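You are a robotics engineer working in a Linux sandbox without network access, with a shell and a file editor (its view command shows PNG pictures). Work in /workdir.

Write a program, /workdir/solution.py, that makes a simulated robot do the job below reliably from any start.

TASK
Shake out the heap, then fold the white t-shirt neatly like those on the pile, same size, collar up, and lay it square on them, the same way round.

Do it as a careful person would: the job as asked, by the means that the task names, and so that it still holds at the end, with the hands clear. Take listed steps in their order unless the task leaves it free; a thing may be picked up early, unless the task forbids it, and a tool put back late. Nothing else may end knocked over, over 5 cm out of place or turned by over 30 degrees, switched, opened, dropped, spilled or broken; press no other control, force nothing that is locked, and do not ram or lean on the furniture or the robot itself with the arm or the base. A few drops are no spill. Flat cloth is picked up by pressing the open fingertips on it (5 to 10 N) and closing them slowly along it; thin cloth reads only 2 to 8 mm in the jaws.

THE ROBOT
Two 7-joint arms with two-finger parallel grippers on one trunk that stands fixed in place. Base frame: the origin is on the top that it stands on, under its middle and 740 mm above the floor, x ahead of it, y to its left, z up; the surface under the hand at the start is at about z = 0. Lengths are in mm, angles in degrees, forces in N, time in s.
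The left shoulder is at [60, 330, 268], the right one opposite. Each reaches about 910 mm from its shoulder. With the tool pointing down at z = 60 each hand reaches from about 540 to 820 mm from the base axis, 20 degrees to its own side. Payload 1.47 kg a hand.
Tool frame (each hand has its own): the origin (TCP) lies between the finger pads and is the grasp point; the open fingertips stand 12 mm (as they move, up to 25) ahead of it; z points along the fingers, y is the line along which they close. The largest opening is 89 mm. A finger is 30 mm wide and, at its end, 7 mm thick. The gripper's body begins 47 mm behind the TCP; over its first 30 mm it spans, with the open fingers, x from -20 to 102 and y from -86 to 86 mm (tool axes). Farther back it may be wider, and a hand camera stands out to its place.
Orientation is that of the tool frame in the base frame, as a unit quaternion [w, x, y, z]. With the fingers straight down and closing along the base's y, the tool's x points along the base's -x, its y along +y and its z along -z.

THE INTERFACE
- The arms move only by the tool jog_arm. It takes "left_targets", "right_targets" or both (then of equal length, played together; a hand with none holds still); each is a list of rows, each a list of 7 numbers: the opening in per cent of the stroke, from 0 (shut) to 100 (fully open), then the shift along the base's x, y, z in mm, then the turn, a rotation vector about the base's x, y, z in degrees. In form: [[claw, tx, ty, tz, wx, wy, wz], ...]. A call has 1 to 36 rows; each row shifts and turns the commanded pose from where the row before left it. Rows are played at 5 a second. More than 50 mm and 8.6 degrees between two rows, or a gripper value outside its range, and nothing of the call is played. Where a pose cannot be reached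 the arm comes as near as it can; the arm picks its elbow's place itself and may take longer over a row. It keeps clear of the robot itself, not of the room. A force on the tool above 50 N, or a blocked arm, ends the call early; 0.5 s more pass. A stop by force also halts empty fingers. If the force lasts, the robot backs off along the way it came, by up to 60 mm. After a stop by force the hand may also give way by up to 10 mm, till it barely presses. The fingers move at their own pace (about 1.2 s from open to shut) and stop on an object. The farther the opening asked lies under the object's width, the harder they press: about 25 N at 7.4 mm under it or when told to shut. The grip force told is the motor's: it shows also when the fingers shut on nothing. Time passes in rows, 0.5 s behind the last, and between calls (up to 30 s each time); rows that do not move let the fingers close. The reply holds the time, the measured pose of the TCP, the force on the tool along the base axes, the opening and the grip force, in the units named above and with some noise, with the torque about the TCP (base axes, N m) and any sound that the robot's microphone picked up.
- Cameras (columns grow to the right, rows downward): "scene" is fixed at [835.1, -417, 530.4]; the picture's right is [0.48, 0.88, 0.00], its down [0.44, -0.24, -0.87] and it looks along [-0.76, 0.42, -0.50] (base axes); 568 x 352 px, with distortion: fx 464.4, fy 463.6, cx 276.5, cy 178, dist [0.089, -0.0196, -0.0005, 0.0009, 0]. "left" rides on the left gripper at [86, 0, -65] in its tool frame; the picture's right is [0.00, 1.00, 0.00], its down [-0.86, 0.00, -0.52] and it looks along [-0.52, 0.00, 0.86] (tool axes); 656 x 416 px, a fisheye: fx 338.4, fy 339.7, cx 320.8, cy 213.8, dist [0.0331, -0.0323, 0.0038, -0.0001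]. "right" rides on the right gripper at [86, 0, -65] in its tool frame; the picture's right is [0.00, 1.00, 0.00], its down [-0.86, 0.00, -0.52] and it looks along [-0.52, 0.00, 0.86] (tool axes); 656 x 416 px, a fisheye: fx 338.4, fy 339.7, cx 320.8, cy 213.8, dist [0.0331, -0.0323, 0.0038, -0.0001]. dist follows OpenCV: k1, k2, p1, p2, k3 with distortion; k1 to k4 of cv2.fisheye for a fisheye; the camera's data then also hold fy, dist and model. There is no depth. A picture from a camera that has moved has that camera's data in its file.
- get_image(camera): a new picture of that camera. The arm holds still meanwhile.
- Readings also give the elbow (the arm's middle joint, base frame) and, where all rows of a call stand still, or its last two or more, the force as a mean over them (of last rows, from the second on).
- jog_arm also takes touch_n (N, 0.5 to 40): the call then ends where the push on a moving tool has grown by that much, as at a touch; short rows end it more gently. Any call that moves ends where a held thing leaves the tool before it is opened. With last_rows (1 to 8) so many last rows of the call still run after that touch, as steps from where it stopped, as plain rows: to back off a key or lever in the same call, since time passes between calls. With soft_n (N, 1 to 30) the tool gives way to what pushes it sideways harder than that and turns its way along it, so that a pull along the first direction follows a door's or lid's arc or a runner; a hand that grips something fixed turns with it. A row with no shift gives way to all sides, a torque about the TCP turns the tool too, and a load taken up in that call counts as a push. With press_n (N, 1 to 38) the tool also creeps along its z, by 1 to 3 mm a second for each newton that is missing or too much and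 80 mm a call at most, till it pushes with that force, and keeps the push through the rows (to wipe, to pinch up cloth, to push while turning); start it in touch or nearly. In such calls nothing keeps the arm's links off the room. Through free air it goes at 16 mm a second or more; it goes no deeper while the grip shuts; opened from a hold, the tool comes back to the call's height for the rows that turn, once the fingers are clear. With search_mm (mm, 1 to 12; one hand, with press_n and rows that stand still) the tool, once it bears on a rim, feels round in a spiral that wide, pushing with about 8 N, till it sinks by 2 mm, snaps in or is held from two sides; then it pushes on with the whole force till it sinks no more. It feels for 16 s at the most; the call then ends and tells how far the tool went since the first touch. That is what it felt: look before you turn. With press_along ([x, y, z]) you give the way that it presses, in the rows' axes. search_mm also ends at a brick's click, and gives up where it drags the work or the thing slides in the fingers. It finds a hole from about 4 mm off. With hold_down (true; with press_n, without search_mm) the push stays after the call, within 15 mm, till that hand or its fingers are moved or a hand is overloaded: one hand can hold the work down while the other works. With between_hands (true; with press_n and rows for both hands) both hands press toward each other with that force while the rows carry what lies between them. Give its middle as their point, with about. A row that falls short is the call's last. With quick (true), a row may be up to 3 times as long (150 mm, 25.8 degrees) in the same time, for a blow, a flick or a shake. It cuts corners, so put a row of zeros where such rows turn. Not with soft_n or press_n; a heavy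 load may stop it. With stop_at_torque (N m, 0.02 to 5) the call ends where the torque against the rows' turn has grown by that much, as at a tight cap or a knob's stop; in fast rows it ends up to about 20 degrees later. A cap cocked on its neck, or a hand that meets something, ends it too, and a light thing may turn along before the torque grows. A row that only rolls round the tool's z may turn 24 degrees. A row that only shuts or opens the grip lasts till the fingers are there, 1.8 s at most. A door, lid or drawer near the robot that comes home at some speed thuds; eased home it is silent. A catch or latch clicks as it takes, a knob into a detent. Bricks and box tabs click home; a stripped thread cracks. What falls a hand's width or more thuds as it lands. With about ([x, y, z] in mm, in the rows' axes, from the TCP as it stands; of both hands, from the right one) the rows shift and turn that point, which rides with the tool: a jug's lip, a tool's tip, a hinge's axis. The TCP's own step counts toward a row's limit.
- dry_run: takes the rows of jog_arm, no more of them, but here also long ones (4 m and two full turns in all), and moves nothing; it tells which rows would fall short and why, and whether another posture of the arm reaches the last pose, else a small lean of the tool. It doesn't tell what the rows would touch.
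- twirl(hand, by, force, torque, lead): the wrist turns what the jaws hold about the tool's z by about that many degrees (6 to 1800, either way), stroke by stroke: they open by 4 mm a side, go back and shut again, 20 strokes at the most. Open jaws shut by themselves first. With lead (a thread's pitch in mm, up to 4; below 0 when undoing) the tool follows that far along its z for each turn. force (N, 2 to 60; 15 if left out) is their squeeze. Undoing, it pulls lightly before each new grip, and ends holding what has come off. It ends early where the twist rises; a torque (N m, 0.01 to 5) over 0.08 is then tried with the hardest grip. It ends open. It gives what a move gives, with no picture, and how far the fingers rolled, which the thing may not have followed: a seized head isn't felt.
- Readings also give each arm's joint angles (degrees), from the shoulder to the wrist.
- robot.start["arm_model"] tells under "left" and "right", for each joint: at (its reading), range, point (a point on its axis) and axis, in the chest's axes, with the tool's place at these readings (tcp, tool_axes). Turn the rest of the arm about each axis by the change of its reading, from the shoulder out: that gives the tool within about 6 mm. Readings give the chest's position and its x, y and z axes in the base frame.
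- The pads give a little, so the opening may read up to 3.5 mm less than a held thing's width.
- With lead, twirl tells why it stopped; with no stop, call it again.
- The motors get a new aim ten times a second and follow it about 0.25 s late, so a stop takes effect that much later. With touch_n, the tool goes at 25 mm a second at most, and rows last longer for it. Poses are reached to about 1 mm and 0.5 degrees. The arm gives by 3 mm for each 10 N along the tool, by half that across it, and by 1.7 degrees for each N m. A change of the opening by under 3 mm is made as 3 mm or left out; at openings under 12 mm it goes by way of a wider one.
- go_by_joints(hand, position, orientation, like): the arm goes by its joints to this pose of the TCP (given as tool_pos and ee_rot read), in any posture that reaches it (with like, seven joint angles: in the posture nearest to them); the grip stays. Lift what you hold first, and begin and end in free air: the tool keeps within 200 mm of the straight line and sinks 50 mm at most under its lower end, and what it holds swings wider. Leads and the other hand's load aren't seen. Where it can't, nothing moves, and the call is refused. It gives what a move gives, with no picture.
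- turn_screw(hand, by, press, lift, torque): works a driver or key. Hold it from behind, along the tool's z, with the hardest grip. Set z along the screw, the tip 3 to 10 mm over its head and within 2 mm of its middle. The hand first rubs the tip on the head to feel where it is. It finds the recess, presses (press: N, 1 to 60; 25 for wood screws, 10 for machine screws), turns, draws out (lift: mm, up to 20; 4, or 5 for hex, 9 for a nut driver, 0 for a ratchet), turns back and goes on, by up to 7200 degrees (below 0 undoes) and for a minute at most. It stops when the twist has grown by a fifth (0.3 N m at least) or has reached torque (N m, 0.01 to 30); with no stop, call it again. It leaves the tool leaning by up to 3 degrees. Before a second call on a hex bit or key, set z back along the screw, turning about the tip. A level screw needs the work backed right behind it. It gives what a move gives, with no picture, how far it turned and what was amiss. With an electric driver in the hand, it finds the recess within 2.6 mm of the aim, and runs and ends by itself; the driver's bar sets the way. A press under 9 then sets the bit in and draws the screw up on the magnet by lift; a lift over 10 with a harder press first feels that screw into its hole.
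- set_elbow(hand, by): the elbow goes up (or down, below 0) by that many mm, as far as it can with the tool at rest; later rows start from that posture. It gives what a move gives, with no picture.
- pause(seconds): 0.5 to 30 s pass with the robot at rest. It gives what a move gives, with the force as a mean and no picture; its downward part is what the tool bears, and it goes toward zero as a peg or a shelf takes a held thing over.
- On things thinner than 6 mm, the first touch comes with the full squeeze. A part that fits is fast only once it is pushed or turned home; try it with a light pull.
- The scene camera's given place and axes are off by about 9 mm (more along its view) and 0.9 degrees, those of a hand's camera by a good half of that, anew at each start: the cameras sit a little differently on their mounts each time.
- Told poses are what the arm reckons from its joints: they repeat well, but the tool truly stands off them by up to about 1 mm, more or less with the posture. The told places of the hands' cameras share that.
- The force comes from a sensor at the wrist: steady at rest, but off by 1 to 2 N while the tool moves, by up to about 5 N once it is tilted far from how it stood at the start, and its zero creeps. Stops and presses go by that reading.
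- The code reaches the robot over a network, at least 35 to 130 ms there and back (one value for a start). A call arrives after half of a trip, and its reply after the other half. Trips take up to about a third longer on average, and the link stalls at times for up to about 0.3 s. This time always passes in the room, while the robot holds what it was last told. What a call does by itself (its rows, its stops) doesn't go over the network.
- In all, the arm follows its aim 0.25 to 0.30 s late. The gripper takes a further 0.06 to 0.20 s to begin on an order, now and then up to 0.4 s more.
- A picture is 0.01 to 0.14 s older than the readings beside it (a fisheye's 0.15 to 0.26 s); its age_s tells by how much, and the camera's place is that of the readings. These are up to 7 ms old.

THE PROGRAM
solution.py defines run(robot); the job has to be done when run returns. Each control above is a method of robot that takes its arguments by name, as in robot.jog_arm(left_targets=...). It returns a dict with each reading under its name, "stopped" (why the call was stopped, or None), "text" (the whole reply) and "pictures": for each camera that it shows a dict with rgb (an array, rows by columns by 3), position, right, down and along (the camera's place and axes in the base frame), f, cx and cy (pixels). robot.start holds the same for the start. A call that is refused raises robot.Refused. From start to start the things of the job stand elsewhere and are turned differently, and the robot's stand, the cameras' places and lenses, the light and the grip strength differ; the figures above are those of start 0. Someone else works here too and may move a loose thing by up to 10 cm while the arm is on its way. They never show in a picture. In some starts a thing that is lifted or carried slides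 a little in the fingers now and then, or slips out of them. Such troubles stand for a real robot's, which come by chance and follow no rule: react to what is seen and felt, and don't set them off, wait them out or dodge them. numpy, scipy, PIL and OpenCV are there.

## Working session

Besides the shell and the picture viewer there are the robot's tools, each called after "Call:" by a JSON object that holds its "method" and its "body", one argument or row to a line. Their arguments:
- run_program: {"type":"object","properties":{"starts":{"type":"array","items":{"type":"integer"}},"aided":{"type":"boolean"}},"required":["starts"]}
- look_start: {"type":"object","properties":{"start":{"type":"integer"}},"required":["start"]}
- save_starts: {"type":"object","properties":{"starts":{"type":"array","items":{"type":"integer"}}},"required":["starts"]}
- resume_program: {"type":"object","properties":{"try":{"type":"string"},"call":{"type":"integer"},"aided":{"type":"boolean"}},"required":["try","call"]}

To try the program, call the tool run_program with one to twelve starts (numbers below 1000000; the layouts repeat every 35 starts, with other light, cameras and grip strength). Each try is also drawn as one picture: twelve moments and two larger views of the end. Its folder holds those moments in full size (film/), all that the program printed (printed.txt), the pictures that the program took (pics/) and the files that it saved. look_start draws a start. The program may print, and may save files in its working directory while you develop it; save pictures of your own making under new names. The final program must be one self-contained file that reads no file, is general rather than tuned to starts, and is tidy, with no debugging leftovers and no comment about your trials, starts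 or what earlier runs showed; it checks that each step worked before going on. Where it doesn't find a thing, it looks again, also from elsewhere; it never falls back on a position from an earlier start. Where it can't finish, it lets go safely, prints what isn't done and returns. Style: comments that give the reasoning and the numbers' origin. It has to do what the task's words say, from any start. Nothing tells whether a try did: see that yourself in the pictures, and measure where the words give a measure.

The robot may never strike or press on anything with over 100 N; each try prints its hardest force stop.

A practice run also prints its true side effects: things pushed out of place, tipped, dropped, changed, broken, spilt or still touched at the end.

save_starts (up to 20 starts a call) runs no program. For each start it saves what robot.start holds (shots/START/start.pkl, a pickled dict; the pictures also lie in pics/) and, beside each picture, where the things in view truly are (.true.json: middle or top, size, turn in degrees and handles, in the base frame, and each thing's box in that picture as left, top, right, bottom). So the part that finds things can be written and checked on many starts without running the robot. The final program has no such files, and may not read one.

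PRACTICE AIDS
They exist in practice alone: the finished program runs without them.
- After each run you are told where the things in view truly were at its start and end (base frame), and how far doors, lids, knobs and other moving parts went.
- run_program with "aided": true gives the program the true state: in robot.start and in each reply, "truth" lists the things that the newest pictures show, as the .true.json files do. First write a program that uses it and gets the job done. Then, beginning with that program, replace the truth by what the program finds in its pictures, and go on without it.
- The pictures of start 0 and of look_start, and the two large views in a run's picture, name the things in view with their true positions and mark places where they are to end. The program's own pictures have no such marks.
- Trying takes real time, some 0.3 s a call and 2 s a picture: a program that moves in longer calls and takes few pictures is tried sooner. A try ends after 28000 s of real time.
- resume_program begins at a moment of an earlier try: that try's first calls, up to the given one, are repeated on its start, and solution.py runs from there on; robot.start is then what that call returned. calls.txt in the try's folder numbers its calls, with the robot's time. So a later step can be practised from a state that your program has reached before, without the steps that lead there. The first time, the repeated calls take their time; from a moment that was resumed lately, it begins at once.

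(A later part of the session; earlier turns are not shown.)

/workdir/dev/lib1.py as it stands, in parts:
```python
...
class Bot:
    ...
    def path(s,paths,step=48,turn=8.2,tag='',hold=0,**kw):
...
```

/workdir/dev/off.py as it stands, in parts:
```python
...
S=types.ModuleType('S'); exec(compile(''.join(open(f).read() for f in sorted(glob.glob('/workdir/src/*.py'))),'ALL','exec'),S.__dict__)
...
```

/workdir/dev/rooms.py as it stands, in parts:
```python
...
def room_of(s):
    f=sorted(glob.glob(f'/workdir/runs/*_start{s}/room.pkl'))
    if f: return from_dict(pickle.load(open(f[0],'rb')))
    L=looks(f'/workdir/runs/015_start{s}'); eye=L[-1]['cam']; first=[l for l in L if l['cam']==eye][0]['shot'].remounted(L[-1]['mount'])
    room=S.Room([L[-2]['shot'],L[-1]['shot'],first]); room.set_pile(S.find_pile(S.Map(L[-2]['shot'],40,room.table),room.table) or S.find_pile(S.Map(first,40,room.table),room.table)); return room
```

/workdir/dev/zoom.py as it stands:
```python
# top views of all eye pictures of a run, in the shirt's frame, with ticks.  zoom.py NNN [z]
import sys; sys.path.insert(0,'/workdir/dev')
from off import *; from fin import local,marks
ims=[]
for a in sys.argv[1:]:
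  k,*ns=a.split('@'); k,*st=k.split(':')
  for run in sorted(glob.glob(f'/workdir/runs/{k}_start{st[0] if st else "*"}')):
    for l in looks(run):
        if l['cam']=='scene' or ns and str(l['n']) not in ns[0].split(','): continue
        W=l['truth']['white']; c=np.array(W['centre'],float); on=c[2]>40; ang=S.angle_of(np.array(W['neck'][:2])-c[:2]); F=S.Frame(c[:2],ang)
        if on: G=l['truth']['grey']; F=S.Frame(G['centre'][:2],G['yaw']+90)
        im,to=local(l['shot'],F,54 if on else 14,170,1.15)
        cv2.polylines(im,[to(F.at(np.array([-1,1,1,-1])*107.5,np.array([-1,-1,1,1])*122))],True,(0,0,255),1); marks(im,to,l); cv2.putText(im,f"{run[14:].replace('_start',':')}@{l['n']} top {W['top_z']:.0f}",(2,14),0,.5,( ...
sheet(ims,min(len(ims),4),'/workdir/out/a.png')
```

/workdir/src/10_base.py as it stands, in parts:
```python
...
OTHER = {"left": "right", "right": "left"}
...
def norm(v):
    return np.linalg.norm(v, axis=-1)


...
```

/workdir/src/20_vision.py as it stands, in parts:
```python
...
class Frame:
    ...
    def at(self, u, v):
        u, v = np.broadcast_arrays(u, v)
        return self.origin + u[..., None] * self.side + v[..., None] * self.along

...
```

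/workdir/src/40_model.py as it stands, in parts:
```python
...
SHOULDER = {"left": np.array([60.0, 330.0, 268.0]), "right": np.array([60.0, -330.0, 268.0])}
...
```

View /workdir/out/a.png

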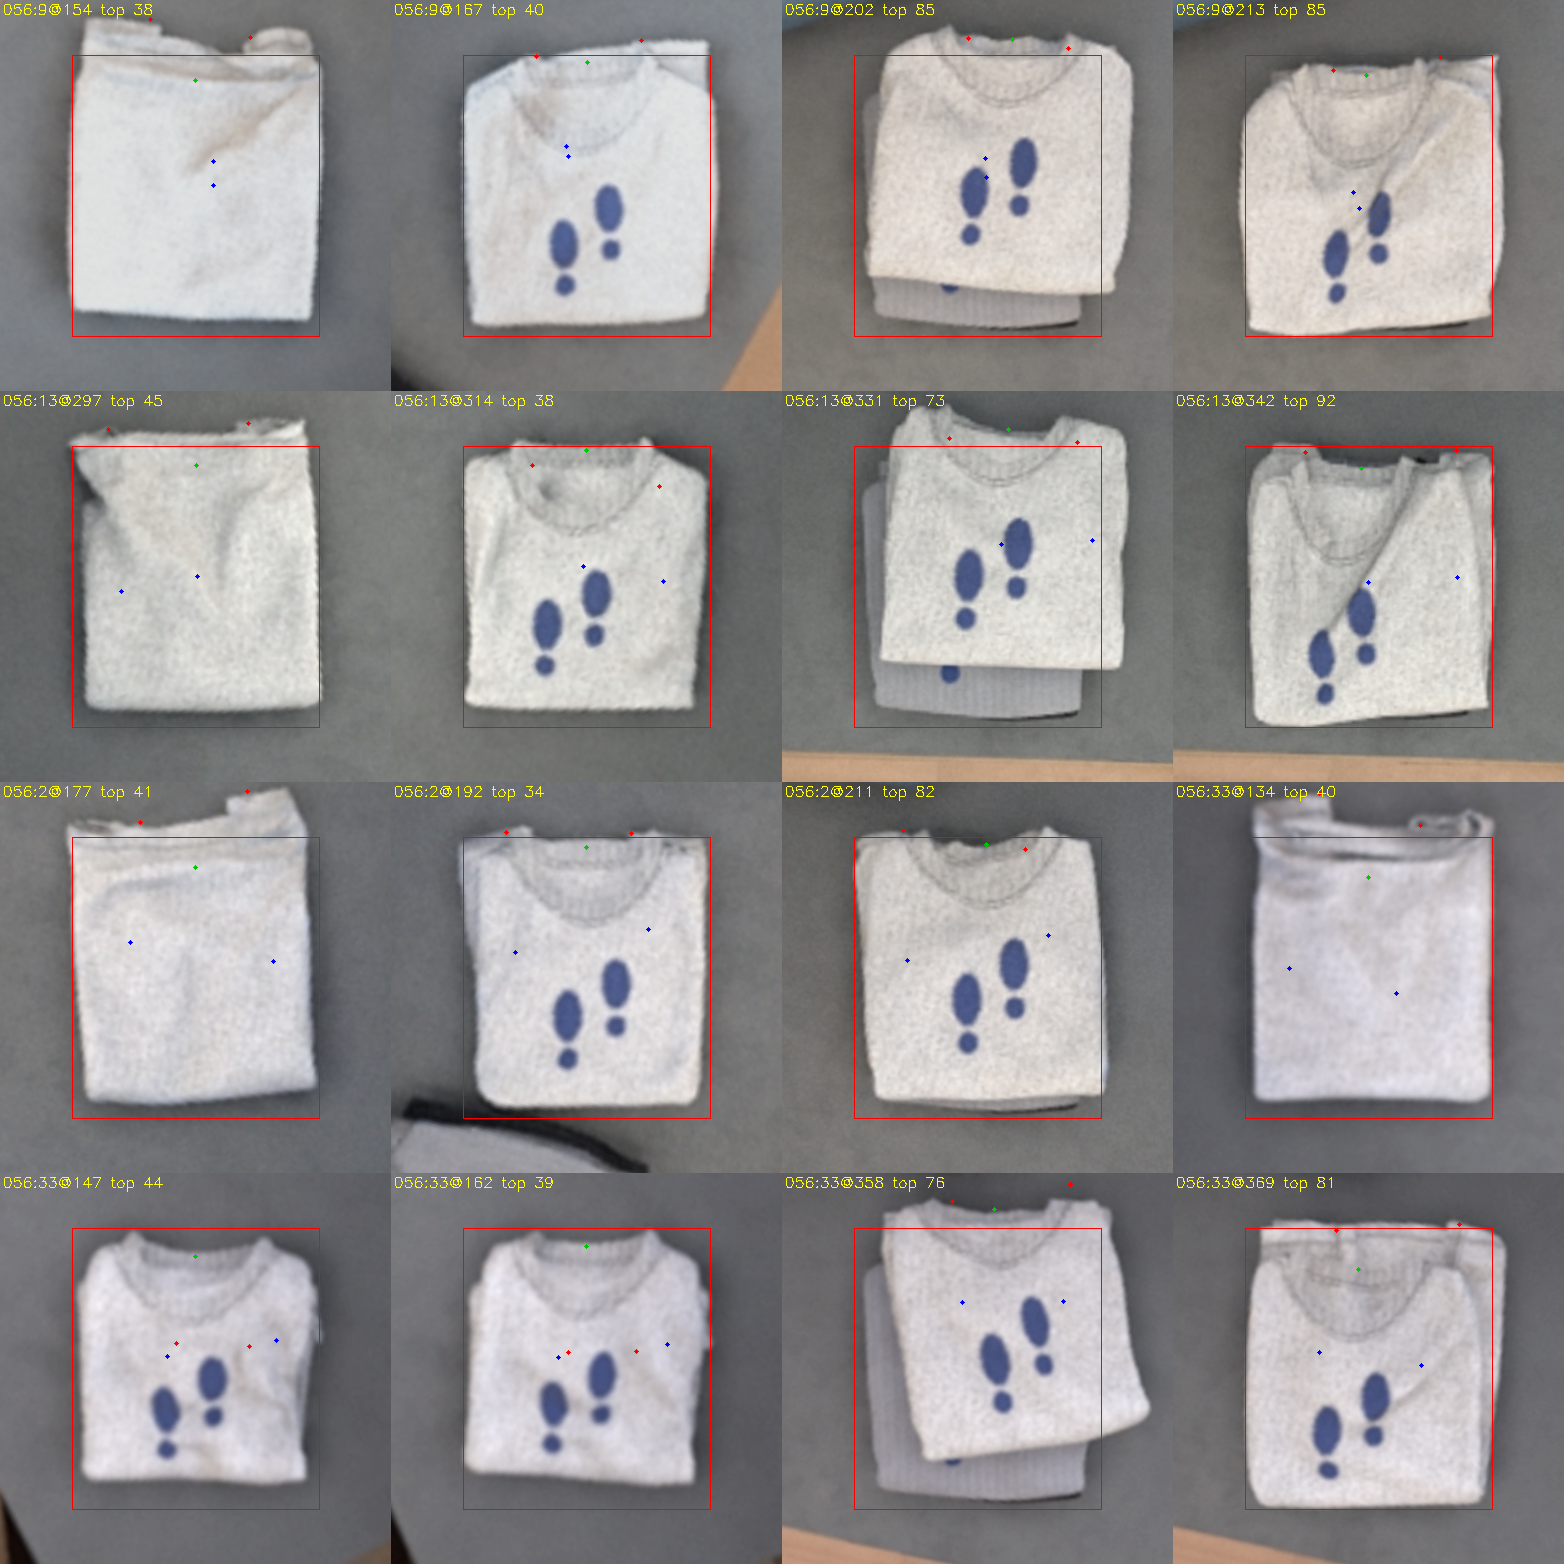

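```bash
cd /workdir; export OMP_NUM_THREADS=1 OPENBLAS_NUM_THREADS=1; cat dev/rooms.py; cat src/40_model.py; cat > dev/t17.py <<'E'
import sys; sys.path.insert(0,'/workdir/dev')
from rooms import *
R=[]
for s in range(35):
    room=room_of(s); P=room.pile.frame; far=S.SHOULDER[S.OTHER[room.pile.hand]][:2]
    d=lambda v:min(S.norm(P.at(u,v)-far) for u in (-86,86))
    R.append((round(d(-115)),round(d(95)),s,P.origin.round().tolist(),round(P.angle%360)))
for r in sorted(R): print(r)
E
python3 dev/t17.py
```

```text
from off import *
def from_dict(C):
    R=S.Room.__new__(S.Room); un=lambda b:np.unpackbits(np.frombuffer(b,np.uint8))[:S.MIDDLE.size].reshape(S.MIDDLE.shape)>0
    R.table=un(C['table']); R.on_table=S.depth_in(R.table); b=un(C['basket']); R.off_basket=-S.depth_in(b) if b.any() else np.full(b.shape,999.); R.walls=[(np.array(o),x) for o,x in C['walls']]; R.shunned=[]; R.places=R.stations=R.landings=None
    p=C['pile']; R.set_pile(S.Pile(S.Frame(p[0],p[1]),p[2],p[3],np.array(p[4]),p[5])); return R
def room_of(s):
    f=sorted(glob.glob(f'/workdir/runs/*_start{s}/room.pkl'))
    if f: return from_dict(pickle.load(open(f[0],'rb')))
    L=looks(f'/workdir/runs/015_start{s}'); eye=L[-1]['cam']; first=[l for l in L if l['cam']==eye][0]['shot'].remounted(L[-1]['mount'])
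    room=S.Room([L[-2]['shot'],L[-1]['shot'],first]); room.set_pile(S.find_pile(S.Map(L[-2]['shot'],40,room.table),room.table) or S.find_pile(S.Map(first,40,room.table),room.table)); return room


# ---------------------------------------------------------------- the arms, as a model
# A pose is [x, y, z, yaw, lean_x, lean_y]. At yaw 0 the jaws close along y and the camera
# sits on the -x side; the lean tips the fingers toward +x and +y by so many degrees.
# The hand leans about its fingertips, so x, y, z is the TCP's place only while it is upright.

SHOULDER = {"left": np.array([60.0, 330.0, 268.0]), "right": np.array([60.0, -330.0, 268.0])}
# Link lengths from robot.start["arm_model"]: shoulder to elbow, elbow to wrist, and from
# the wrist along and across the tool to the TCP. The wrist's roll axis stands 12.7 degrees
# off the line from the elbow.
UPPER_ARM, FOREARM, TOOL_ALONG, TOOL_ACROSS, FOREARM_KINK = 297.7, 351.2, 247.0, 76.0, 12.7
TIPS = 22.0                     # from the TCP to where the fingertips hold cloth
WRIST_RANGE = (150.0, 635.0)    # from the shoulder; the joints end at about 130 and 649
ROLL_RANGE = 160.0              # the last joint ends at 175
MAST_RADIUS = 40.0              # the post between the arms
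# Balls that cover an arm. Those of the two long links are given along the link and toward
# the outside of the elbow's bend, those of the hand in the tool's axes; the last is the radius.
UPPER_BALLS = np.array([[100, 18, 62], [205, 37, 52], [UPPER_ARM, 0, 62]])
FOREARM_BALLS = np.array([[70, 55, 50], [165, 42, 48], [260, 20, 48], [FOREARM, 0, 54]])
HAND_BALLS = np.array([[0, 0, -247, 50], [0, 0, -190, 46], [0, 0, -140, 46],    # flange, force sensor
                       [0, 36, -85, 42], [0, -36, -85, 42], [90, 0, -78, 36],   # body, camera
                       [0, 18, -5, 24], [0, -18, -5, 24]], float)               # half-open fingers
BALL_RADII = np.concatenate([balls[:, -1] for balls in (UPPER_BALLS, FOREARM_BALLS, HAND_BALLS)])
ARM_BALLS = len(UPPER_BALLS) + len(FOREARM_BALLS)
# How far apart the balls of the two arms must stay; the robot keeps wider of an upper arm.
BALLS_APART = np.add.outer(*[BALL_RADII + 30 * (np.arange(len(BALL_RADII)) < 2)] * 2)


def rotation(pose):
    pose = np.asarray(pose, float)
    zero = np.zeros_like(pose[..., 0])
    lean = Rotation.from_rotvec(np.stack([pose[..., 5], -pose[..., 4], zero], -1), degrees=True)
    yaw = Rotation.from_rotvec(np.stack([zero, zero, pose[..., 3]], -1), degrees=True)
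    return lean * yaw * Rotation.from_quat([0, 1, 0, 0])


def tcp_at(poses):
    return poses[..., :3] - TIPS * (rotation(poses).apply([0, 0, 1]) + [0, 0, 1])


def heading(hand, point):
    return angle_of(np.asarray(point)[..., :2] - SHOULDER[hand][:2])


def pose_of(hand, place, turned):
    """The inverse of `rotation`, for a TCP at this place."""
    tool = turned.apply([0, 0, 1])
    lean = unit(tool[:2]) * np.degrees(np.arccos(np.clip(-tool[2], -1, 1)))
    yaw = -angle_of((rotation([0, 0, 0, 0, *lean]).inv() * turned).apply([1, 0, 0]))
    middle = heading(hand, place - TOOL_ALONG * tool) + 180
    return np.array([*(place + TIPS * (tool + [0, 0, 1])), middle + wrap(yaw - middle), *lean])


def turn_between(first, second, axis):
    return np.degrees(np.arctan2(np.sum(np.cross(first, second) * axis, 1), np.sum(first * second, 1)))


def elbow_up(hand, poses):
    """Elbow and wrist for each pose when the elbow is at its highest, and the reach to spare."""
    camera_side, _, tool = rotation(poses).as_matrix().transpose(2, 0, 1)
    flange = tcp_at(poses) - TOOL_ALONG * tool - SHOULDER[hand]
    out = unit(flange * [1, 1, 0])
    side = np.cross(out, [0, 0, 1])
    across = unit(np.cross(side, tool))
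    for _ in range(2):          # the wrist's offset turns with the forearm, so go round twice
        wrist = flange - TOOL_ACROSS * across
        span, along = norm(wrist), unit(wrist)
        foot = np.clip((span ** 2 + UPPER_ARM ** 2 - FOREARM ** 2) / (2 * span), -UPPER_ARM, UPPER_ARM)
        rise = np.sqrt(UPPER_ARM ** 2 - foot ** 2)
        elbow = foot[:, None] * along + rise[:, None] * unit(np.cross(side, along))
        forearm = unit(wrist - elbow)
        roll_axis = forearm - np.tan(np.radians(FOREARM_KINK)) * np.cross(side, forearm)
        across = unit(unit(roll_axis - np.sum(roll_axis * tool, 1)[:, None] * tool) + 0.5 * across)
    roll = poses[:, 3] - 180 - angle_of(out)
    roll += wrap(turn_between(camera_side, across, tool) - roll)
    # The joints spin where the wrist is straight, or right over the shoulder.
    spare = np.minimum.reduce([span - WRIST_RANGE[0], WRIST_RANGE[1] - span, 3 * (ROLL_RANGE - np.abs(roll)),
                               3 * (turn_between(tool, roll_axis, side) - 12), np.sum(wrist * out, 1) - 80])
    return elbow + SHOULDER[hand], wrist + SHOULDER[hand], spare


def arm_balls(hand, poses, elbow, wrist):
    upper, fore = unit(elbow - SHOULDER[hand]), unit(wrist - elbow)
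    hinge = unit(np.cross(upper, fore))
    return np.concatenate([
        SHOULDER[hand] + UPPER_BALLS[:, :2] @ np.stack([upper, np.cross(upper, hinge)], 1),
        elbow[:, None] + FOREARM_BALLS[:, :2] @ np.stack([fore, np.cross(fore, hinge)], 1),
        tcp_at(poses)[:, None] + HAND_BALLS[:, :3] @ rotation(poses).inv().as_matrix()], 1)


def room_for(hand, poses, room, posture=None):
    """For each pose, the least gap (mm) of one arm to its own limits, the robot's fixed parts
    and the room; and its balls. The posture is (elbows, wrists, reach to spare)."""
    shape, poses = poses.shape[:-1], poses.reshape(-1, 6)
    elbow, wrist, spare = posture or elbow_up(hand, poses)
    balls = arm_balls(hand, poses, elbow, wrist)
    flat, height = balls[..., :2], balls[..., 2]
    gaps = [norm(flat) - MAST_RADIUS, room.gap(flat, height), room.over_pile(flat, height)]
    # The columns that carry the arms, with the margins that the robot itself keeps from them.
    own = np.hypot(norm(flat - SHOULDER[hand][:2]), np.maximum(height - SHOULDER[hand][2], 0)) - 68
    own[:, :ARM_BALLS] = np.inf         # the arm grows out of this one
    other = np.hypot(norm(flat - SHOULDER[OTHER[hand]][:2]), np.maximum(height - 380, 0))
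    gaps += [own, other - np.interp(height, [100, 220], [68, 108])]
    gap = (np.minimum.reduce(gaps) - BALL_RADII).min(1)
    over_table = (height - BALL_RADII)[:, :-2].min(1)
    gap = np.minimum.reduce([gap, spare + 10, over_table])
    return gap.reshape(shape), balls.reshape(*shape, len(BALL_RADII), 3)


def between(left, right):
    """The gap between two arms, given as their balls."""
    squares = ((left ** 2).sum(-1)[..., None] + (right ** 2).sum(-1)[..., None, :]
               - 2 * left @ np.swapaxes(right, -1, -2))
    return (np.sqrt(np.maximum(squares, 0)) - BALLS_APART).min((-2, -1))


def clearance(tracks, room, postures=None):
    """The least gap at each row of the hands' tracks; a track of one pose is a hand at rest."""
    gaps, balls = zip(*(room_for(hand, tracks[hand], room, postures and postures[hand]) for hand in HANDS))
    return np.minimum.reduce([between(*balls)] + [gap for gap in gaps if len(gap) > 1])


def eased(hand, poses, room):
    """The poses, leaning toward or away from the shoulder as little as gives the arm room."""
    eased_poses = np.array(poses, float)
    poses = eased_poses.reshape(-1, 6)
    tight = room_for(hand, poses, room)[0] < 20
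    if tight.any():
        extra = np.arange(-54, 67, 6.0)
        tried = np.repeat(poses[tight, None], len(extra), 1)
        tried[..., 4:] += extra[:, None] * way(heading(hand, tried))
        worth = np.minimum(room_for(hand, tried, room)[0], 20) - 0.3 * np.abs(extra)
        poses[tight] = tried[np.arange(len(tried)), worth.argmax(1)]
    return eased_poses


def yaws_for(hand, point, closing):
    """The hand's yaws that close the jaws along this direction."""
    middle = heading(hand, point) + 180
    off = wrap(closing - 90 - middle, 180)
    return [middle + k for k in (off, off - np.copysign(180, off)) if abs(k) < ROLL_RANGE]


def tracks_through(start, stops, step=46.0):
    """Rows for both hands from their start poses through the stops ({hand: pose} each)."""
    now = {hand: np.array(start[hand], float) for hand in HANDS}
    tracks = {hand: [now[hand]] for hand in HANDS}
    moved = {hand for stop in stops for hand in stop}
    for stop in stops:
        change = {hand: np.asarray(stop.get(hand, now[hand]), float) - now[hand] for hand in moved}
        # a row may shift by 50 mm and turn by 8.6 degrees
        count = max(max(norm(d[:3]) / step, norm(d[3:]) / 7.5) for d in change.values())
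        count = max(1, int(np.ceil(count)))
        for hand, d in change.items():
            tracks[hand] += [now[hand] + d * k / count for k in range(1, count + 1)]
            now[hand] = now[hand] + d
    return {hand: np.array(track) for hand, track in tracks.items()}


class Chain:
    """An arm's seven joints. It follows rows with the least motion of the joints, whereby its
    elbow strays from the highest place, which the plans assume."""

    def __init__(self, hand, model):
        self.hand, chest = hand, SHOULDER[hand] * [0, 0, 1]
        self.at, self.limits = np.array(model["at"], float), np.array(model["range"], float)
        self.points, self.axes = model["point"] + chest, unit(np.array(model["axis"], float))
        self.tcp, self.tool = model["tcp"] + chest, np.transpose(model["tool_axes"])

    def placed(self, angles):
        """The joints' points and axes, the TCP and the tool's axes at these joint angles."""
        turn, shift, points, axes = np.eye(3), np.zeros(3), [], []
        for point, axis, angle in zip(self.points, self.axes, np.radians(angles - self.at)):
            points.append(turn @ point + shift)
            axes.append(turn @ axis)
            turn = turn @ cv2.Rodrigues(axis * angle)[0]
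            shift = points[-1] - turn @ point
        return np.array(points), np.array(axes), turn @ self.tcp + shift, turn @ self.tool

    def toward(self, angles, pose, rounds=3, used=np.ones((7, 1))):
        """The nearest joint angles that reach a pose (Gauss-Newton; a radian counts as 200 mm)."""
        place, goal = tcp_at(pose), rotation(pose).as_matrix()
        for _ in range(rounds):
            points, axes, tcp, tool = self.placed(angles)
            error = np.append(place - tcp, 200 * cv2.Rodrigues(goal @ tool.T)[0])
            effect = used * np.hstack([np.cross(axes, tcp - points), 200 * axes])
            change = np.degrees(effect @ np.linalg.solve(effect.T @ effect + 100 * np.eye(6), error))
            angles = angles + change * 20 / max(20, np.abs(change).max())
        return angles

    def posture(self, series):
        """The elbows, wrists and room to the joints' ends for a series of joint angles.

        A third joint at 35 degrees counts as no room left, since from there on it strays fast."""
        points = np.array([self.placed(angles)[0] for angles in series])
        to_end = np.minimum(series - self.limits[:, 0], self.limits[:, 1] - series).min(1)
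        return points[:, 3], points[:, 5], np.minimum(3 * (to_end - 4), np.maximum(35 - np.abs(series[:, 2]), -10))

    def follow(self, angles, track):
        """The postures along a track of rows."""
        return self.posture(np.array(list(accumulate(track, self.toward, initial=angles))[1:]))

    def sweep(self, begin, end):
        """The poses and postures on the way from one set of joint angles to another."""
        series = np.linspace(begin, end, 3 + int(np.abs((end - begin)[:6]).max() / 7 + abs(end[6] - begin[6]) / 30))
        poses = [pose_of(self.hand, tcp, Rotation.from_matrix(tool)) for *_, tcp, tool in map(self.placed, series)]
        return np.array(poses), self.posture(series)

    def angles_for(self, pose, third=0.0):
        """The joint angles for a pose, given the third; with none, the elbow is at its highest."""
        out, mirror = heading(self.hand, pose), np.sign(SHOULDER[self.hand][1])
        guess = np.array([-mirror * out, -20, third, 110, 0, 70, mirror * (pose[3] - 180 - out)])
        return self.toward(guess, pose, 15, 1 - np.eye(7)[:, [2]])
(679, 597, 22, [341.0, -319.0], 184)
(737, 736, 10, [403.0, -409.0], 205)
(748, 679, 15, [395.0, -380.0], 189)
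(770, 667, 1, [399.0, -376.0], 180)
(773, 663, 6, [330.0, 403.0], 312)
(778, 671, 12, [425.0, -370.0], 181)
(793, 692, 30, [332.0, 432.0], 315)
(797, 720, 34, [472.0, -389.0], 191)
(800, 685, 26, [444.0, -378.0], 179)
(800, 717, 11, [408.0, -421.0], 184)
(802, 681, 28, [340.0, 422.0], 308)
(804, 720, 29, [440.0, -410.0], 186)
(808, 742, 8, [426.0, -435.0], 190)
(818, 709, 27, [332.0, 452.0], 313)
(823, 755, 2, [393.0, -465.0], 186)
(825, 733, 7, [378.0, -455.0], 179)
(829, 697, 14, [382.0, -426.0], 168)
(832, 701, 21, [427.0, -409.0], 172)
(848, 781, 31, [487.0, -448.0], 192)
(849, 685, 16, [399.0, -409.0], 158)
(850, 714, 32, [337.0, -462.0], 163)
(859, 750, 20, [440.0, -452.0], 178)
(868, 771, 24, [485.0, -449.0], 184)
(881, 790, 5, [362.0, -523.0], 176)
(884, 807, 0, [447.0, -502.0], 186)
(889, 749, 18, [370.0, -488.0], 163)
(892, 779, 25, [455.0, -478.0], 177)
(893, 784, 13, [502.0, -458.0], 181)
(896, 757, 3, [456.0, -459.0], 169)
(907, 773, 9, [448.0, -480.0], 170)
(914, 801, 19, [457.0, -501.0], 176)
(919, 822, 17, [478.0, -510.0], 182)
(928, 871, 4, [372.0, -593.0], 185)
(935, 876, 33, [486.0, -553.0], 192)
(982, 864, 23, [490.0, -557.0], 175)
```

```bash
cd /workdir; export OMP_NUM_THREADS=1 OPENBLAS_NUM_THREADS=1; python3 dev/zoom.py 056:0@361,375,394 056:17@177,191,227 056:27@116,131,150 056:34@171,184,216 056:34@411,425,442 056:17@434,448,469 && python3 - <<'E'
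import cv2
im=cv2.imread('/workdir/out/a.png'); h=391
t=[im[r*h:(r+1)*h,c*h:(c+1)*h] for r in range(5) for c in range(4)][:18]
import numpy as np
cv2.imwrite('/workdir/out/a.png',np.vstack([np.hstack([cv2.resize(x,(280,280),interpolation=cv2.INTER_AREA) for x in t[r*6:r*6+6]]) for r in range(3)]))
E
```

```text
(no output)
```

View /workdir/out/a.png

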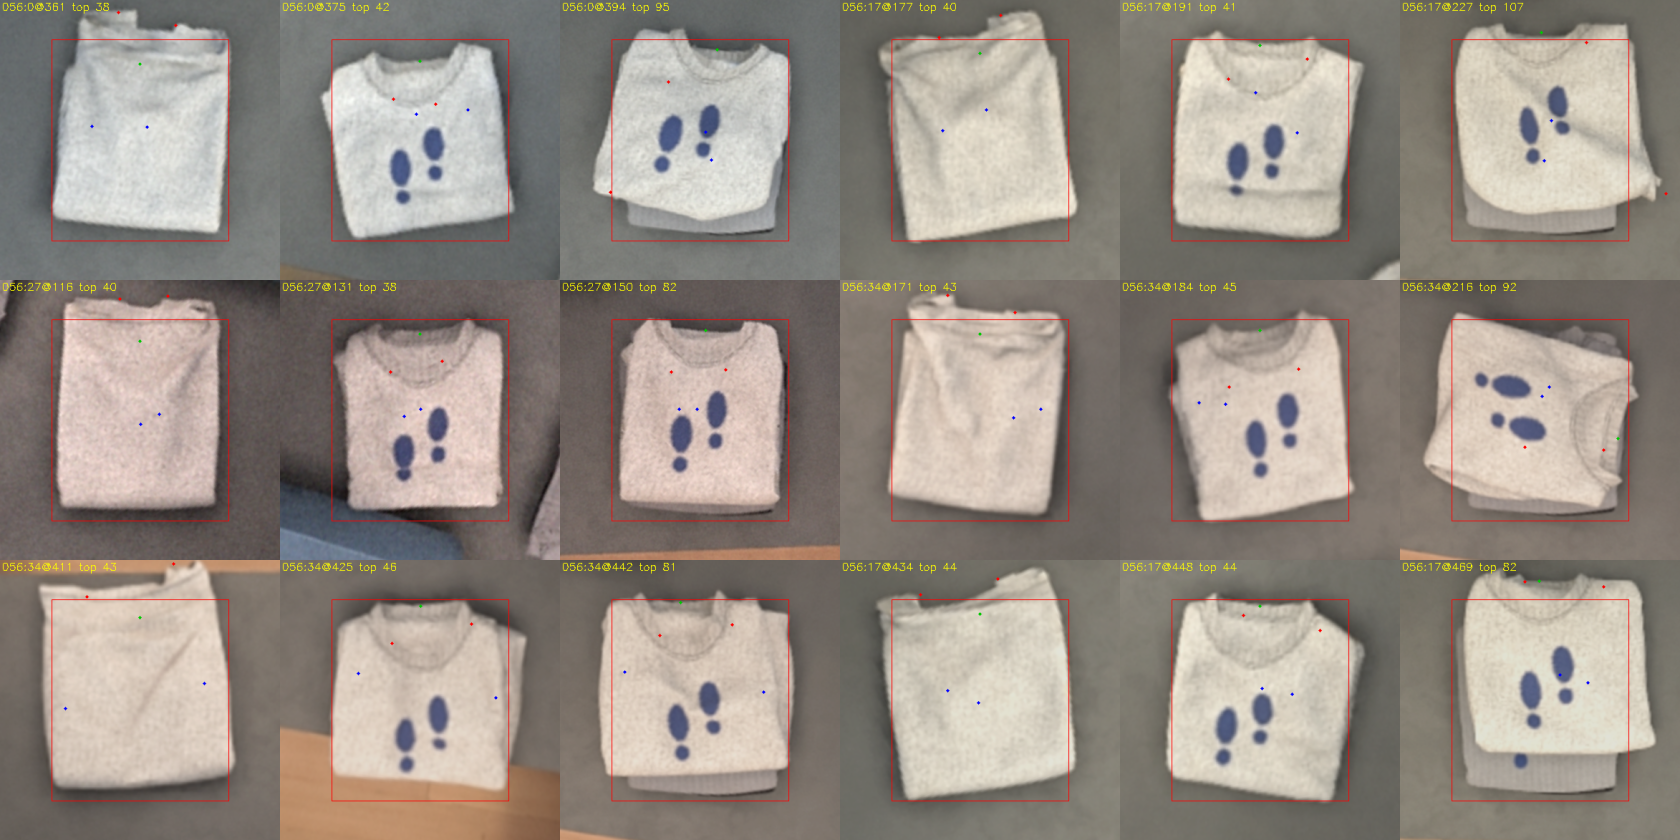

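```bash
cd /workdir; cat dev/ctx.py dev/var.sh dev/mk.sh dev/res2.py dev/e39.py dev/e37.py; cat src/50_arms.py; sed -n 120,140p runs/056_start33/calls.txt | cut -c1-150
```

```text
import sys,zlib,base64; sys.path.insert(0,'/workdir/dev')
from off import *
D={}
for a in sys.argv[1:]:
    k,s=a.split(':'); run=f'runs/{k}_start{s}'; L=looks(run); eye=L[-1]['cam']; m=L[-1]['mount']
    i=[n for n,l in enumerate(L) if abs(l['poses'][eye][4]+8)<7 and abs(l['poses'][eye][2]-500)<3][0]
    first=[l for l in L if l['cam']==eye][0]['shot'].remounted(m); R=S.Room([L[i+1]['shot'],L[i]['shot'],first]); P=S.find_pile(S.Map(L[i+1]['shot'],40,R.table),R.table)
    D[a]=dict(eye=eye,mount=m.tolist(),table=np.packbits(R.table).tobytes(),basket=np.packbits(R.off_basket<0).tobytes(),walls=[(o.tolist(),float(d)) for o,d in R.walls],
      pile=(P.frame.origin.tolist(),P.frame.angle,float(P.width),float(P.length),P.ink.tolist(),float(P.light)),states=[(l['n'],l['truth']['white']['centre'],l['truth']['white']['neck']) for l in L if 'white' in l['truth']])
D['model']=pickle.load(open('shots/0/start.pkl','rb'))['arm_model']
open('dev/ctxdata.py','w').write('\nimport base64,zlib\nCTX=eval(zlib.decompress(base64.b64decode(%r)).decode())\n'%base64.b64encode(zlib.compress(repr(D).encode(),9)))
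#!/bin/sh
# dev/var.sh eNN "A=1;B=2"
cd /workdir; echo "$2" > dev/var.py; dev/mk.sh dev/ctxdata.py dev/res2.py dev/lib2.py dev/var.py dev/$1.py
#!/bin/sh
cd /workdir; cat src/*.py dev/logp.py "$@" > solution.py; python3 -m py_compile solution.py
def resumed(robot,key=None):
    W=[t for t in robot.start['truth'] if 'white' in t['name']][0]
    if not key: d,key=min((norm(np.subtract(c,W['centre']))+norm(np.subtract(k,W['neck'])),a) for a in CTX if a!='model' for n,c,k in CTX[a]['states'])
    C=CTX[key]; say('ctx',key)
    robot.start.setdefault('arm_model',CTX['model']); j=Job(robot); j.eye=C['eye']; j.mount[j.eye]=np.array(C['mount']); R=Room.__new__(Room)
    un=lambda b:np.unpackbits(np.frombuffer(b,np.uint8))[:MIDDLE.size].reshape(MIDDLE.shape)>0
    R.shunned=[]; R.places=R.stations=R.landings=None; R.table=un(C['table']); R.on_table=depth_in(R.table); R.off_basket=-depth_in(un(C['basket'])); R.walls=[(np.array(o),x) for o,x in C['walls']]
    p=C['pile']; R.set_pile(Pile(Frame(p[0],p[1]),p[2],p[3],np.array(p[4]),p[5])); j.room=j.arms.room=R
    for h in HANDS: j.arms.claw[h]=round(robot.start[h+'_width']/0.888) if robot.start[h+'_width']>15 else 0
    return j,key
def guarded(f):
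    def run(robot):
        try: f(robot)
        except Exception as e:
            import traceback; say(traceback.format_exc()); print('CRASH',repr(e))
    return run
@guarded
def run(robot):
    j,key=resumed(robot,'017:11'); j.let_go(HANDS,251,((12, 6), (25, 8), (28, 95)))
    j.persist(j.stack,None,16)
    print(j.square_up()); j.arms.picture('scene')
@guarded
def run(robot):
    j,key=resumed(robot,KEY); shirt=Frame(*SHIRT0)
    steps=((j.fold_first_side, 6), (j.fold_second_side, 8), (j.fold_hem, 10), (j.roll_over, 16), (j.stack, 16))
    for step,height in steps[FIRST:]:
        shirt=j.persist(step,shirt,height)
    print(j.square_up()); j.arms.picture('scene')


# ---------------------------------------------------------------- moving
VIEW = {"left": np.array([340.0, 190, 630, 180, 28, 0]), "right": np.array([340.0, -190, 630, 180, 28, 0])}
STILL = [0.0] * 6
FREE_AIR = 55.0     # a TCP this high has its fingertips over spread cloth


class Arms:
    """Plays planned poses as rows and keeps the newest readings."""

    def __init__(self, robot):
        self.robot, self.reading, self.room = robot, dict(robot.start), None
        self.claw = {hand: 100.0 for hand in HANDS}
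        self.chains = {hand: Chain(hand, robot.start["arm_model"][hand]) for hand in HANDS}

    def call(self, control, **arguments):
        reply = getattr(self.robot, control)(**arguments)
        self.reading.update(reply)
        return reply

    def pose(self, hand):
        return pose_of(hand, np.array(self.reading[hand + "_tool_pos"], float),
                       Rotation.from_quat(np.roll(self.reading[hand + "_ee_rot"], -1)))

    def poses(self):
        return {hand: self.pose(hand) for hand in HANDS}

    def angles(self, hand):
        return np.array(self.reading[hand + "_joint angles"], float)

    def force(self, hand):
        return np.array(self.reading[hand + "_contact_force"], float)

    def holds(self, hand, least=1.0):
        """Pinched cloth reads 2 to 8 mm, a bunch of it a little more."""
        return self.claw[hand] == 0 and least < self.reading[hand + "_width"] < 20

    def picture(self, hand):
        return self.call("get_image", camera=hand)["pictures"][hand]

    def jog(self, steps, **options):
        """Plays {hand: rows without the claw}."""
        for first in range(0, len(next(iter(steps.values()))), 36):
            targets = {hand + "_targets": [[float(k) for k in (self.claw[hand], *row)]
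                                           for row in rows[first:first + 36]]
                       for hand, rows in steps.items()}
            reply = self.call("jog_arm", **targets, **options)
            if "left the tool" in (reply["stopped"] or ""):
                raise Slipped("the shirt slipped out of a hand")
            if reply["stopped"] or "out of reach" in reply["text"]:
                raise Trouble(f"a move ended early ({reply['stopped'] or 'out of reach'})")

    def set_claws(self, hands, claw, **options):
        self.claw.update({hand: claw for hand in hands})
        self.jog({hand: [STILL] for hand in hands}, **options)

    def move(self, stops, step=46.0):
        """Goes through the stops by rows, halting to reset the elbows before they stray into anything.

        That takes free air, so the way back up from a low end is looked at as well."""
        moving, start, least = list(stops[-1]), self.poses(), 0
        rows = len(tracks_through(start, stops, step)[moving[0]]) - 1
        back_up = {hand: eased(hand, [*pose[:2], max(pose[2], HOVER), *pose[3:]], self.room) for hand, pose in stops[-1].items()}
        tracks = tracks_through(start, [*stops, back_up], step)
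        while rows:
            wanted = np.minimum(clearance(tracks, self.room), 15) - 10
            if least:
                self.reset_elbows(tracks, wanted)
            gaps = clearance(tracks, self.room, self.postures(tracks))
            tight = np.flatnonzero(gaps < wanted)
            halts = [k for k in range(least, rows) if all(tracks[hand][k, 2] > FREE_AIR for hand in moving)]
            count = max((k for k in halts if k < tight[0]), default=halts[0]) if halts and len(tight) else rows
            rows, least = rows - count, 2
            if gaps[:count + 1].min() < min(gaps[0], 0) - 20:
                raise Trouble("an arm would touch something")
            steps = {}
            for hand in moving:
                track, tracks[hand] = tracks[hand][:count + 1], tracks[hand][count:]
                steps[hand] = [[*(tcp_at(b) - tcp_at(a)), *(rotation(b) * rotation(a).inv()).as_rotvec(degrees=True)]
                               for a, b in zip(track, track[1:])]
            self.jog(steps)

    def postures(self, tracks):
        return {hand: self.chains[hand].follow(self.angles(hand), tracks[hand]) for hand in HANDS}

    def reset_elbows(self, tracks, wanted):
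        """Swings the elbows to where the coming rows, most of all the next ones, get the wanted gaps."""
        def lack(postures):
            return np.maximum(wanted - clearance(tracks, self.room, postures), 0) @ 0.85 ** np.arange(len(wanted))

        for hand in HANDS:
            chain, pose, postures = self.chains[hand], self.pose(hand), self.postures(tracks)
            lacks = {}
            for third in (0, -12, 12, -24, 24):
                angles = chain.angles_for(pose, third)
                swing, posture = chain.sweep(self.angles(hand), angles)
                lacks[third] = (lack({**postures, hand: chain.follow(angles, tracks[hand])})
                                - 2 * min(room_for(hand, swing, self.room, posture)[0].min(), 0))
            if pose[2] > FREE_AIR and min(lacks.values()) < 0.7 * lack(postures):
                with suppress(self.robot.Refused):
                    self.go_by_joints(hand, pose, min(lacks, key=lacks.get))

    def go_by_joints(self, hand, pose, third=0.0):
        reply = self.call("go_by_joints", hand=hand, position=tcp_at(pose).tolist(),
                          orientation=np.roll(rotation(pose).as_quat(), 1).tolist(),
                          like=self.chains[hand].angles_for(pose, third).tolist())
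        if reply["stopped"]:
            raise Trouble(f"a move ended early ({reply['stopped']})")

    def travel(self, goal):
        """Takes the hands through free air to {hand: pose}, where their elbows are on top."""
        refused = []
        for attempt in range(6):
            moves = route(self.chains, {hand: self.angles(hand) for hand in HANDS}, self.poses(), goal,
                          self.room, refused)
            try:
                for hand, pose in moves or []:
                    self.go_by_joints(hand, pose)
                if moves is not None:
                    return
            except self.robot.Refused:
                refused.append(np.append(self.pose(hand), pose))
            if moves is None or attempt % 2:
                self.back_off()
        raise Trouble("no clear way for the arms")

    def back_off(self):
        """Shifts each hand a little, level or upward, to where its arm has the most room."""
        shifts = np.array([[*(80 * way(a)), rise, 0, 0, 0] for a in range(0, 360, 30) for rise in (0, 60)])
        for hand in HANDS:
            poses = self.poses()
            ends = poses[hand] + shifts
            gaps = [clearance({**{other: pose[None] for other, pose in poses.items()},
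                               hand: np.linspace(poses[hand], end, 4)}, self.room) for end in ends]
            best = np.argmax([gap[1:].min() + gap[-1] for gap in gaps])
            if gaps[best][0] < min(gaps[best][-1], 60):
                with suppress(Trouble):
                    self.move([{hand: ends[best]}])

    def rise(self, hands):
        """Takes those of the hands that are low straight up, clear of the cloth."""
        low = {hand: pose for hand, pose in self.poses().items() if hand in hands and pose[2] < HOVER + 20}
        if low:
            self.move([{hand: eased(hand, [*pose[:2], max(pose[2] + 60, HOVER), *pose[3:]], self.room)
                        for hand, pose in low.items()}])

    def take_view_posture(self):
        """The arms start with the last joint at its end; this puts it in mid range."""
        for order in (HANDS, HANDS[::-1]):
            with suppress(self.robot.Refused):
                for hand in order:
                    self.go_by_joints(hand, VIEW[hand])
                return
        raise GiveUp("the arms cannot be raised for a look at the table")
120 275.0 s get_image
121 277.9 s go_by_joints
122 280.4 s go_by_joints
123 282.9 s jog_arm
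124 284.3 s jog_arm
125 286.4 s jog_arm
126 289.0 s jog_arm
127 294.5 s jog_arm
128 296.8 s jog_arm
129 298.2 s jog_arm
130 299.6 s go_by_joints
131 301.3 s go_by_joints
132 302.9 s go_by_joints
133 304.6 s jog_arm
134 304.9 s get_image
135 309.0 s go_by_joints
136 310.8 s go_by_joints
137 312.2 s jog_arm
138 313.4 s jog_arm
139 315.6 s jog_arm
140 317.5 s jog_arm
```

```bash
cd /workdir; cat src/35_cloth.py; sed -n 1,60p src/10_base.py
```

```text
# ---------------------------------------------------------------- the white shirt
# One half of the spread shirt, u across it and v from the hem toward the collar, as measured
# in pictures: hem corner, armpit, the two ends of the cuff, shoulder, neck.
HALF_SHIRT = np.array([[176, 0], [176, 280], [215, 295], [215, 385], [150, 437], [55, 478]], float)
SHIRT = np.vstack([HALF_SHIRT, HALF_SHIRT[::-1] * [-1, 1]])
HALF_BODY, SHIRT_LENGTH = 176.0, 478.0


class Cloth:
    """The white shirt's outline, as it lies on the table."""

    def __init__(self, view, room, stacked=False):
        self.view, self.room = view, room
        # The pile's top is seen beyond its foot; there, only what is whiter than it counts.
        pile = room.pile.corners(8)
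        on_pile = painted(hull([*pile, *self.projected(pile, PILE_TOP, view.height)]))
        allowed = view.seen & (room.on_table > -30) & (room.off_tall > 0)
        bright = view.light > np.where(on_pile | stacked, room.pile.light + 0.14, 0.22)
        white = opened(allowed & bright & (view.warmth < 0.25), 3)
        blue = view.blue & allowed & (stacked | ~on_pile)
        parts = patches(ndi.binary_closing(white | blue, iterations=3), 6000)
        if not parts:
            raise Trouble("the white shirt is not to be seen")
        self.mask = ndi.binary_fill_holes(parts[0])
        self.points, self.edge = GRID[self.mask], outline(self.mask)
        self.middle, self.depth = self.points.mean(0), depth_in(self.mask)
        self.ink = GRID[blue & (self.depth > 2)]
        self.whole = view.seen[(self.depth < 0) & (self.depth > -6)].mean() > 0.97

    def projected(self, points, height, onto):
        """Where the camera's rays through points at one height meet another height."""
        camera = self.view.shot.place
        return camera[:2] + (points - camera[:2]) * (camera[2] - onto) / (camera[2] - height)

    def outward(self, point):
        """The direction in which the outline points at one of its points."""
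        return angle_of(point - self.points[norm(self.points - point) < 55].mean(0))

    def farthest(self, direction):
        """The outline's outermost point in a direction; of a blunt end, its middle."""
        reach = self.edge @ way(direction)
        close = self.edge[(reach > reach.max() - 4) & (norm(self.edge - self.edge[reach.argmax()]) < 50)]
        return self.edge[norm(self.edge - close.mean(0)).argmin()]

    def tips(self):
        """The parts that stick out, the most pointed and farthest out first."""
        found = []
        for point in (self.farthest(direction) for direction in range(0, 360, 15)):
            filled = (norm(self.points - point) < 55).sum() * CELL ** 2 / (np.pi * 55 ** 2)
            # On the side turned from the camera, a heap's top is seen beyond its foot.
            averted = max(0, (point - self.view.shot.place[:2]) @ way(self.outward(point)))
            found.append((norm(point - self.middle) - 200 * filled - 0.1 * averted, point))
        tips = []
        for _, point in sorted(found, key=lambda item: -item[0]):
            if all(norm(point - other) > 45 for other in tips):
                tips.append(point)
        return tips

    def spot(self, tip, inset=14.0):
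        """Where and along which direction to pinch a tip."""
        direction = self.outward(tip)
        point, ground = tip - inset * way(direction), 0.0
        raised_point = self.projected(point, self.view.height, PILE_TOP + 10)
        if sample(self.room.off_pile, raised_point) < 0:
            point, ground = raised_point, PILE_TOP + 10
        return Spot(point, direction, ground, (0, -30, 30, 90))

    def side(self, frame, side, stations):
        """How far the outline lies to one side (1 or -1) of a frame's v axis, at these v."""
        return side * extent(self.mask, frame, stations)[(side + 1) // 2]

    def ends(self, frame, stations):
        """The v at which the outline begins and ends, at these u."""
        return extent(self.mask, frame, stations, across=False)

    def along_sides(self, shirt, sides, last):
        """The frame, turned and shifted to the mean line of these sides from the hem up to
        v = `last`; and how far they stray from that line, as rows of u."""
        stations = np.arange(25, last, 15.0)
        for _ in range(3):
            edges = np.array([side * self.side(shirt, side, stations) for side in sides])
            met = np.isfinite(edges).all(0)
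            if met.sum() < 8:
                raise Trouble("the shirt is not where it was left")
            slope, shift = np.polyfit(stations[met], edges.mean(0)[met], 1)
            start = np.nanmedian(self.ends(shirt, shift - 100 * np.mean(sides) + np.arange(-60, 61, 10))[0])
            shirt = Frame(shirt.at(shift + slope * start, start), shirt.angle + np.degrees(np.arctan(slope)))
        return shirt, edges

    def neck(self, shirt):
        """The point midway between the collar's tips, which stand out from the shoulders."""
        u, v = shirt.of(self.edge)
        tips = [np.argmax(np.where(np.abs(side * u - 55) < 42, v + 0.2 * side * u, -np.inf)) for side in (1, -1)]
        return self.edge[tips].mean(0)

    def lies_flat(self, shirt):
        """Whether hem, sides and neck lie where a spread shirt has them, and the shoulders as
        far out as they will show; sleeves may lie as they like, since they are folded in."""
        half = np.vstack([np.linspace(*pair, 8) for pair in (
            ([10, 0], [160, 0]), ([HALF_BODY, 15], [HALF_BODY, 255]), ([110, 454], HALF_SHIRT[-1]))])
        off = np.abs(sample(self.depth, shirt.at(half[:, 0] * [[1], [-1]], half[:, 1])))
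        say('   flat?', float(np.percentile(off, 90)), float(off.max()), float(shirt.of(self.edge)[1].max()))
        return np.percentile(off, 90) < 13 and off.max() < 20 and shirt.of(self.edge)[1].max() < SHIRT_LENGTH + 22

    def hem_spots(self, shirt):
        """The hem's corners, to be pinched across the hem, just inside both edges."""
        spots = []
        for side in (1, -1):
            near = self.edge[norm(self.edge - shirt.at(side * HALF_BODY, 0)) < 90]
            u, v = shirt.of(near[np.argmax(near @ (side * shirt.side - shirt.along))])
            u = side * (np.fmin(self.side(shirt, side, [v + 25])[0], abs(u) + 10) - 17)
            spots.append(Spot(shirt.at(u, np.fmax(self.ends(shirt, [u - 8 * side])[0][0], v - 10) + 4), shirt.angle))
        return spots


def find_hem(cloth):
    """The end of the cloth that looks most like the hem: a straight edge and two square sides.

    Gives its frame (origin at the hem's middle, v into the shirt) and the share of those
    three edges that the outline follows."""
    across, up = np.linspace(-0.9, 0.9, 21), np.arange(15, 211, 15.0)

    def edges(half):
        return np.concatenate([across * half, 0 * up + half, 0 * up - half]), np.concatenate([0 * across, up, up])

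    def misfit(values):
        return sample(cloth.depth, Frame(values[:2], values[2]).at(*edges(values[3])))

    guesses = []
    shifts = np.stack(np.meshgrid(np.arange(-96, 97, 12.0), np.arange(-6, 80, 12.0)), -1).reshape(-1, 2)
    for angle in range(0, 360, 5):
        frame = Frame(cloth.middle, angle)
        origins = frame.at(shifts[:, 0], frame.of(cloth.edge)[1].min() + shifts[:, 1])
        off = sample(cloth.depth, origins[:, None] + Frame([0, 0], angle).at(*edges(HALF_BODY - 5)))
        cost = np.minimum(np.abs(off), 30).mean(1)
        guesses.append((cost.min(), angle, origins[cost.argmin()]))
    found = []
    for _, angle, origin in sorted(guesses, key=lambda guess: guess[0]):
        if len(found) < 4 and all(abs(wrap(angle - other.angle)) > 40 for other, _ in found):
            # Soft pleats make the body narrower, by up to 30 mm; it is never much wider.
            fit = least_squares(misfit, [*origin, angle, HALF_BODY - 5], loss="cauchy", f_scale=6,
                                bounds=([-np.inf] * 3 + [HALF_BODY - 15], [np.inf] * 3 + [HALF_BODY + 4])).x
            found.append((Frame(fit[:2], fit[2]), np.mean(np.exp(-(misfit(fit) / 14) ** 2))))
    return max(found, key=lambda hem: hem[1])


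class Folded:
    """The measures of the folded shirt. Its frame lies at its middle, with v toward the collar;
    unless that direction is given, it is told from the print, which lies toward the fold."""

    def __init__(self, cloth, angle=None):
        if angle is None:
            if len(cloth.ink) < 100:
                raise Trouble("the front of the shirt is not on top")
            angle = angle_of(cloth.middle - cloth.ink.mean(0))
            angle += wrap(cv2.minAreaRect(cloth.edge.astype(np.float32))[2] - angle, 90)
        self.cloth = cloth
        self.frame, self.width, self.length = squared(cloth.mask, Frame(cloth.middle, angle))
        self.ends = cloth.ends(self.frame, np.array([1, -1]) * (self.width / 2 - 30))[1]
        u, v = self.frame.of(cloth.edge)
        self.sticking_out = max(np.abs(u).max() - self.width / 2, np.abs(v).max() - self.length / 2)
        self.filled = len(cloth.points) * CELL ** 2 / (np.ptp(u) * np.ptp(v))
        say('  folded', self.frame.origin, self.frame.angle, self.width, self.length, 'ends', self.ends, 'out', self.sticking_out, 'fill', self.filled, 'ink', len(cloth.ink), np.array(self.frame.of(cloth.ink.mean(0))) if len(cloth.ink) else '', 'widths', np.diff(extent(cloth.mask, self.frame, np.arange(-100, 101, 25)), axis=0))

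    def faults(self, pile, slack=0):
        """What keeps it from being folded neatly, like the pile's shirts.

        Those bulge some 15 mm beyond the size that their edges give, so the sizes that are
        within 25 mm of both lie mostly above that."""
        checks = {"its size is off": max(abs(self.width - pile.width - 6), abs(self.length - pile.length - 8)) < 17 + slack,
                  "something sticks out": self.sticking_out < 17,
                  "it is not square": self.filled > 0.82,
                  "its front is not in the middle": abs(self.frame.of(self.cloth.ink.mean(0))[0]) < 25}
        return [fault for fault, fine in checks.items() if not fine]

    def off_edges(self, pile):
        """How far it is from the pile's four edges, at the worst."""
        u, v = pile.frame.of(self.cloth.edge)
        off = np.array([u.max(), -u.min(), v.max(), -v.min()]) - np.repeat([pile.width, pile.length], 2) / 2 - 6
        say('  off', off, 'turn', wrap(self.frame.angle - pile.frame.angle), np.array(pile.frame.of(self.frame.origin)))
        return np.abs(off).max()
from collections import namedtuple
from contextlib import suppress
from functools import cache
from heapq import heappop, heappush
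from itertools import accumulate, islice, product, takewhile

import cv2
import numpy as np
from scipy import ndimage as ndi
from scipy.optimize import least_squares
from scipy.spatial.transform import Rotation

HANDS = ("left", "right")
OTHER = {"left": "right", "right": "left"}


class Trouble(Exception):
    """A step did not work; the shirt may be in any state and has to be looked at again."""


class Missed(Trouble):
    """A pinch took nothing, so the shirt still lies as it did."""


class Slipped(Trouble):
    """Cloth left the jaws."""


class GiveUp(Exception):
    """The job cannot be finished."""


def way(angle):
    """Unit vector on the table for an angle in degrees."""
    a = np.radians(angle)
    return np.stack([np.cos(a), np.sin(a)], -1)


def angle_of(v):
    v = np.asarray(v)
    return np.degrees(np.arctan2(v[..., 1], v[..., 0]))


def wrap(angle, period=360):
    return (angle + period / 2) % period - period / 2


def norm(v):
    return np.linalg.norm(v, axis=-1)


def unit(v):
    return v / (norm(v)[..., None] + 1e-9)
```

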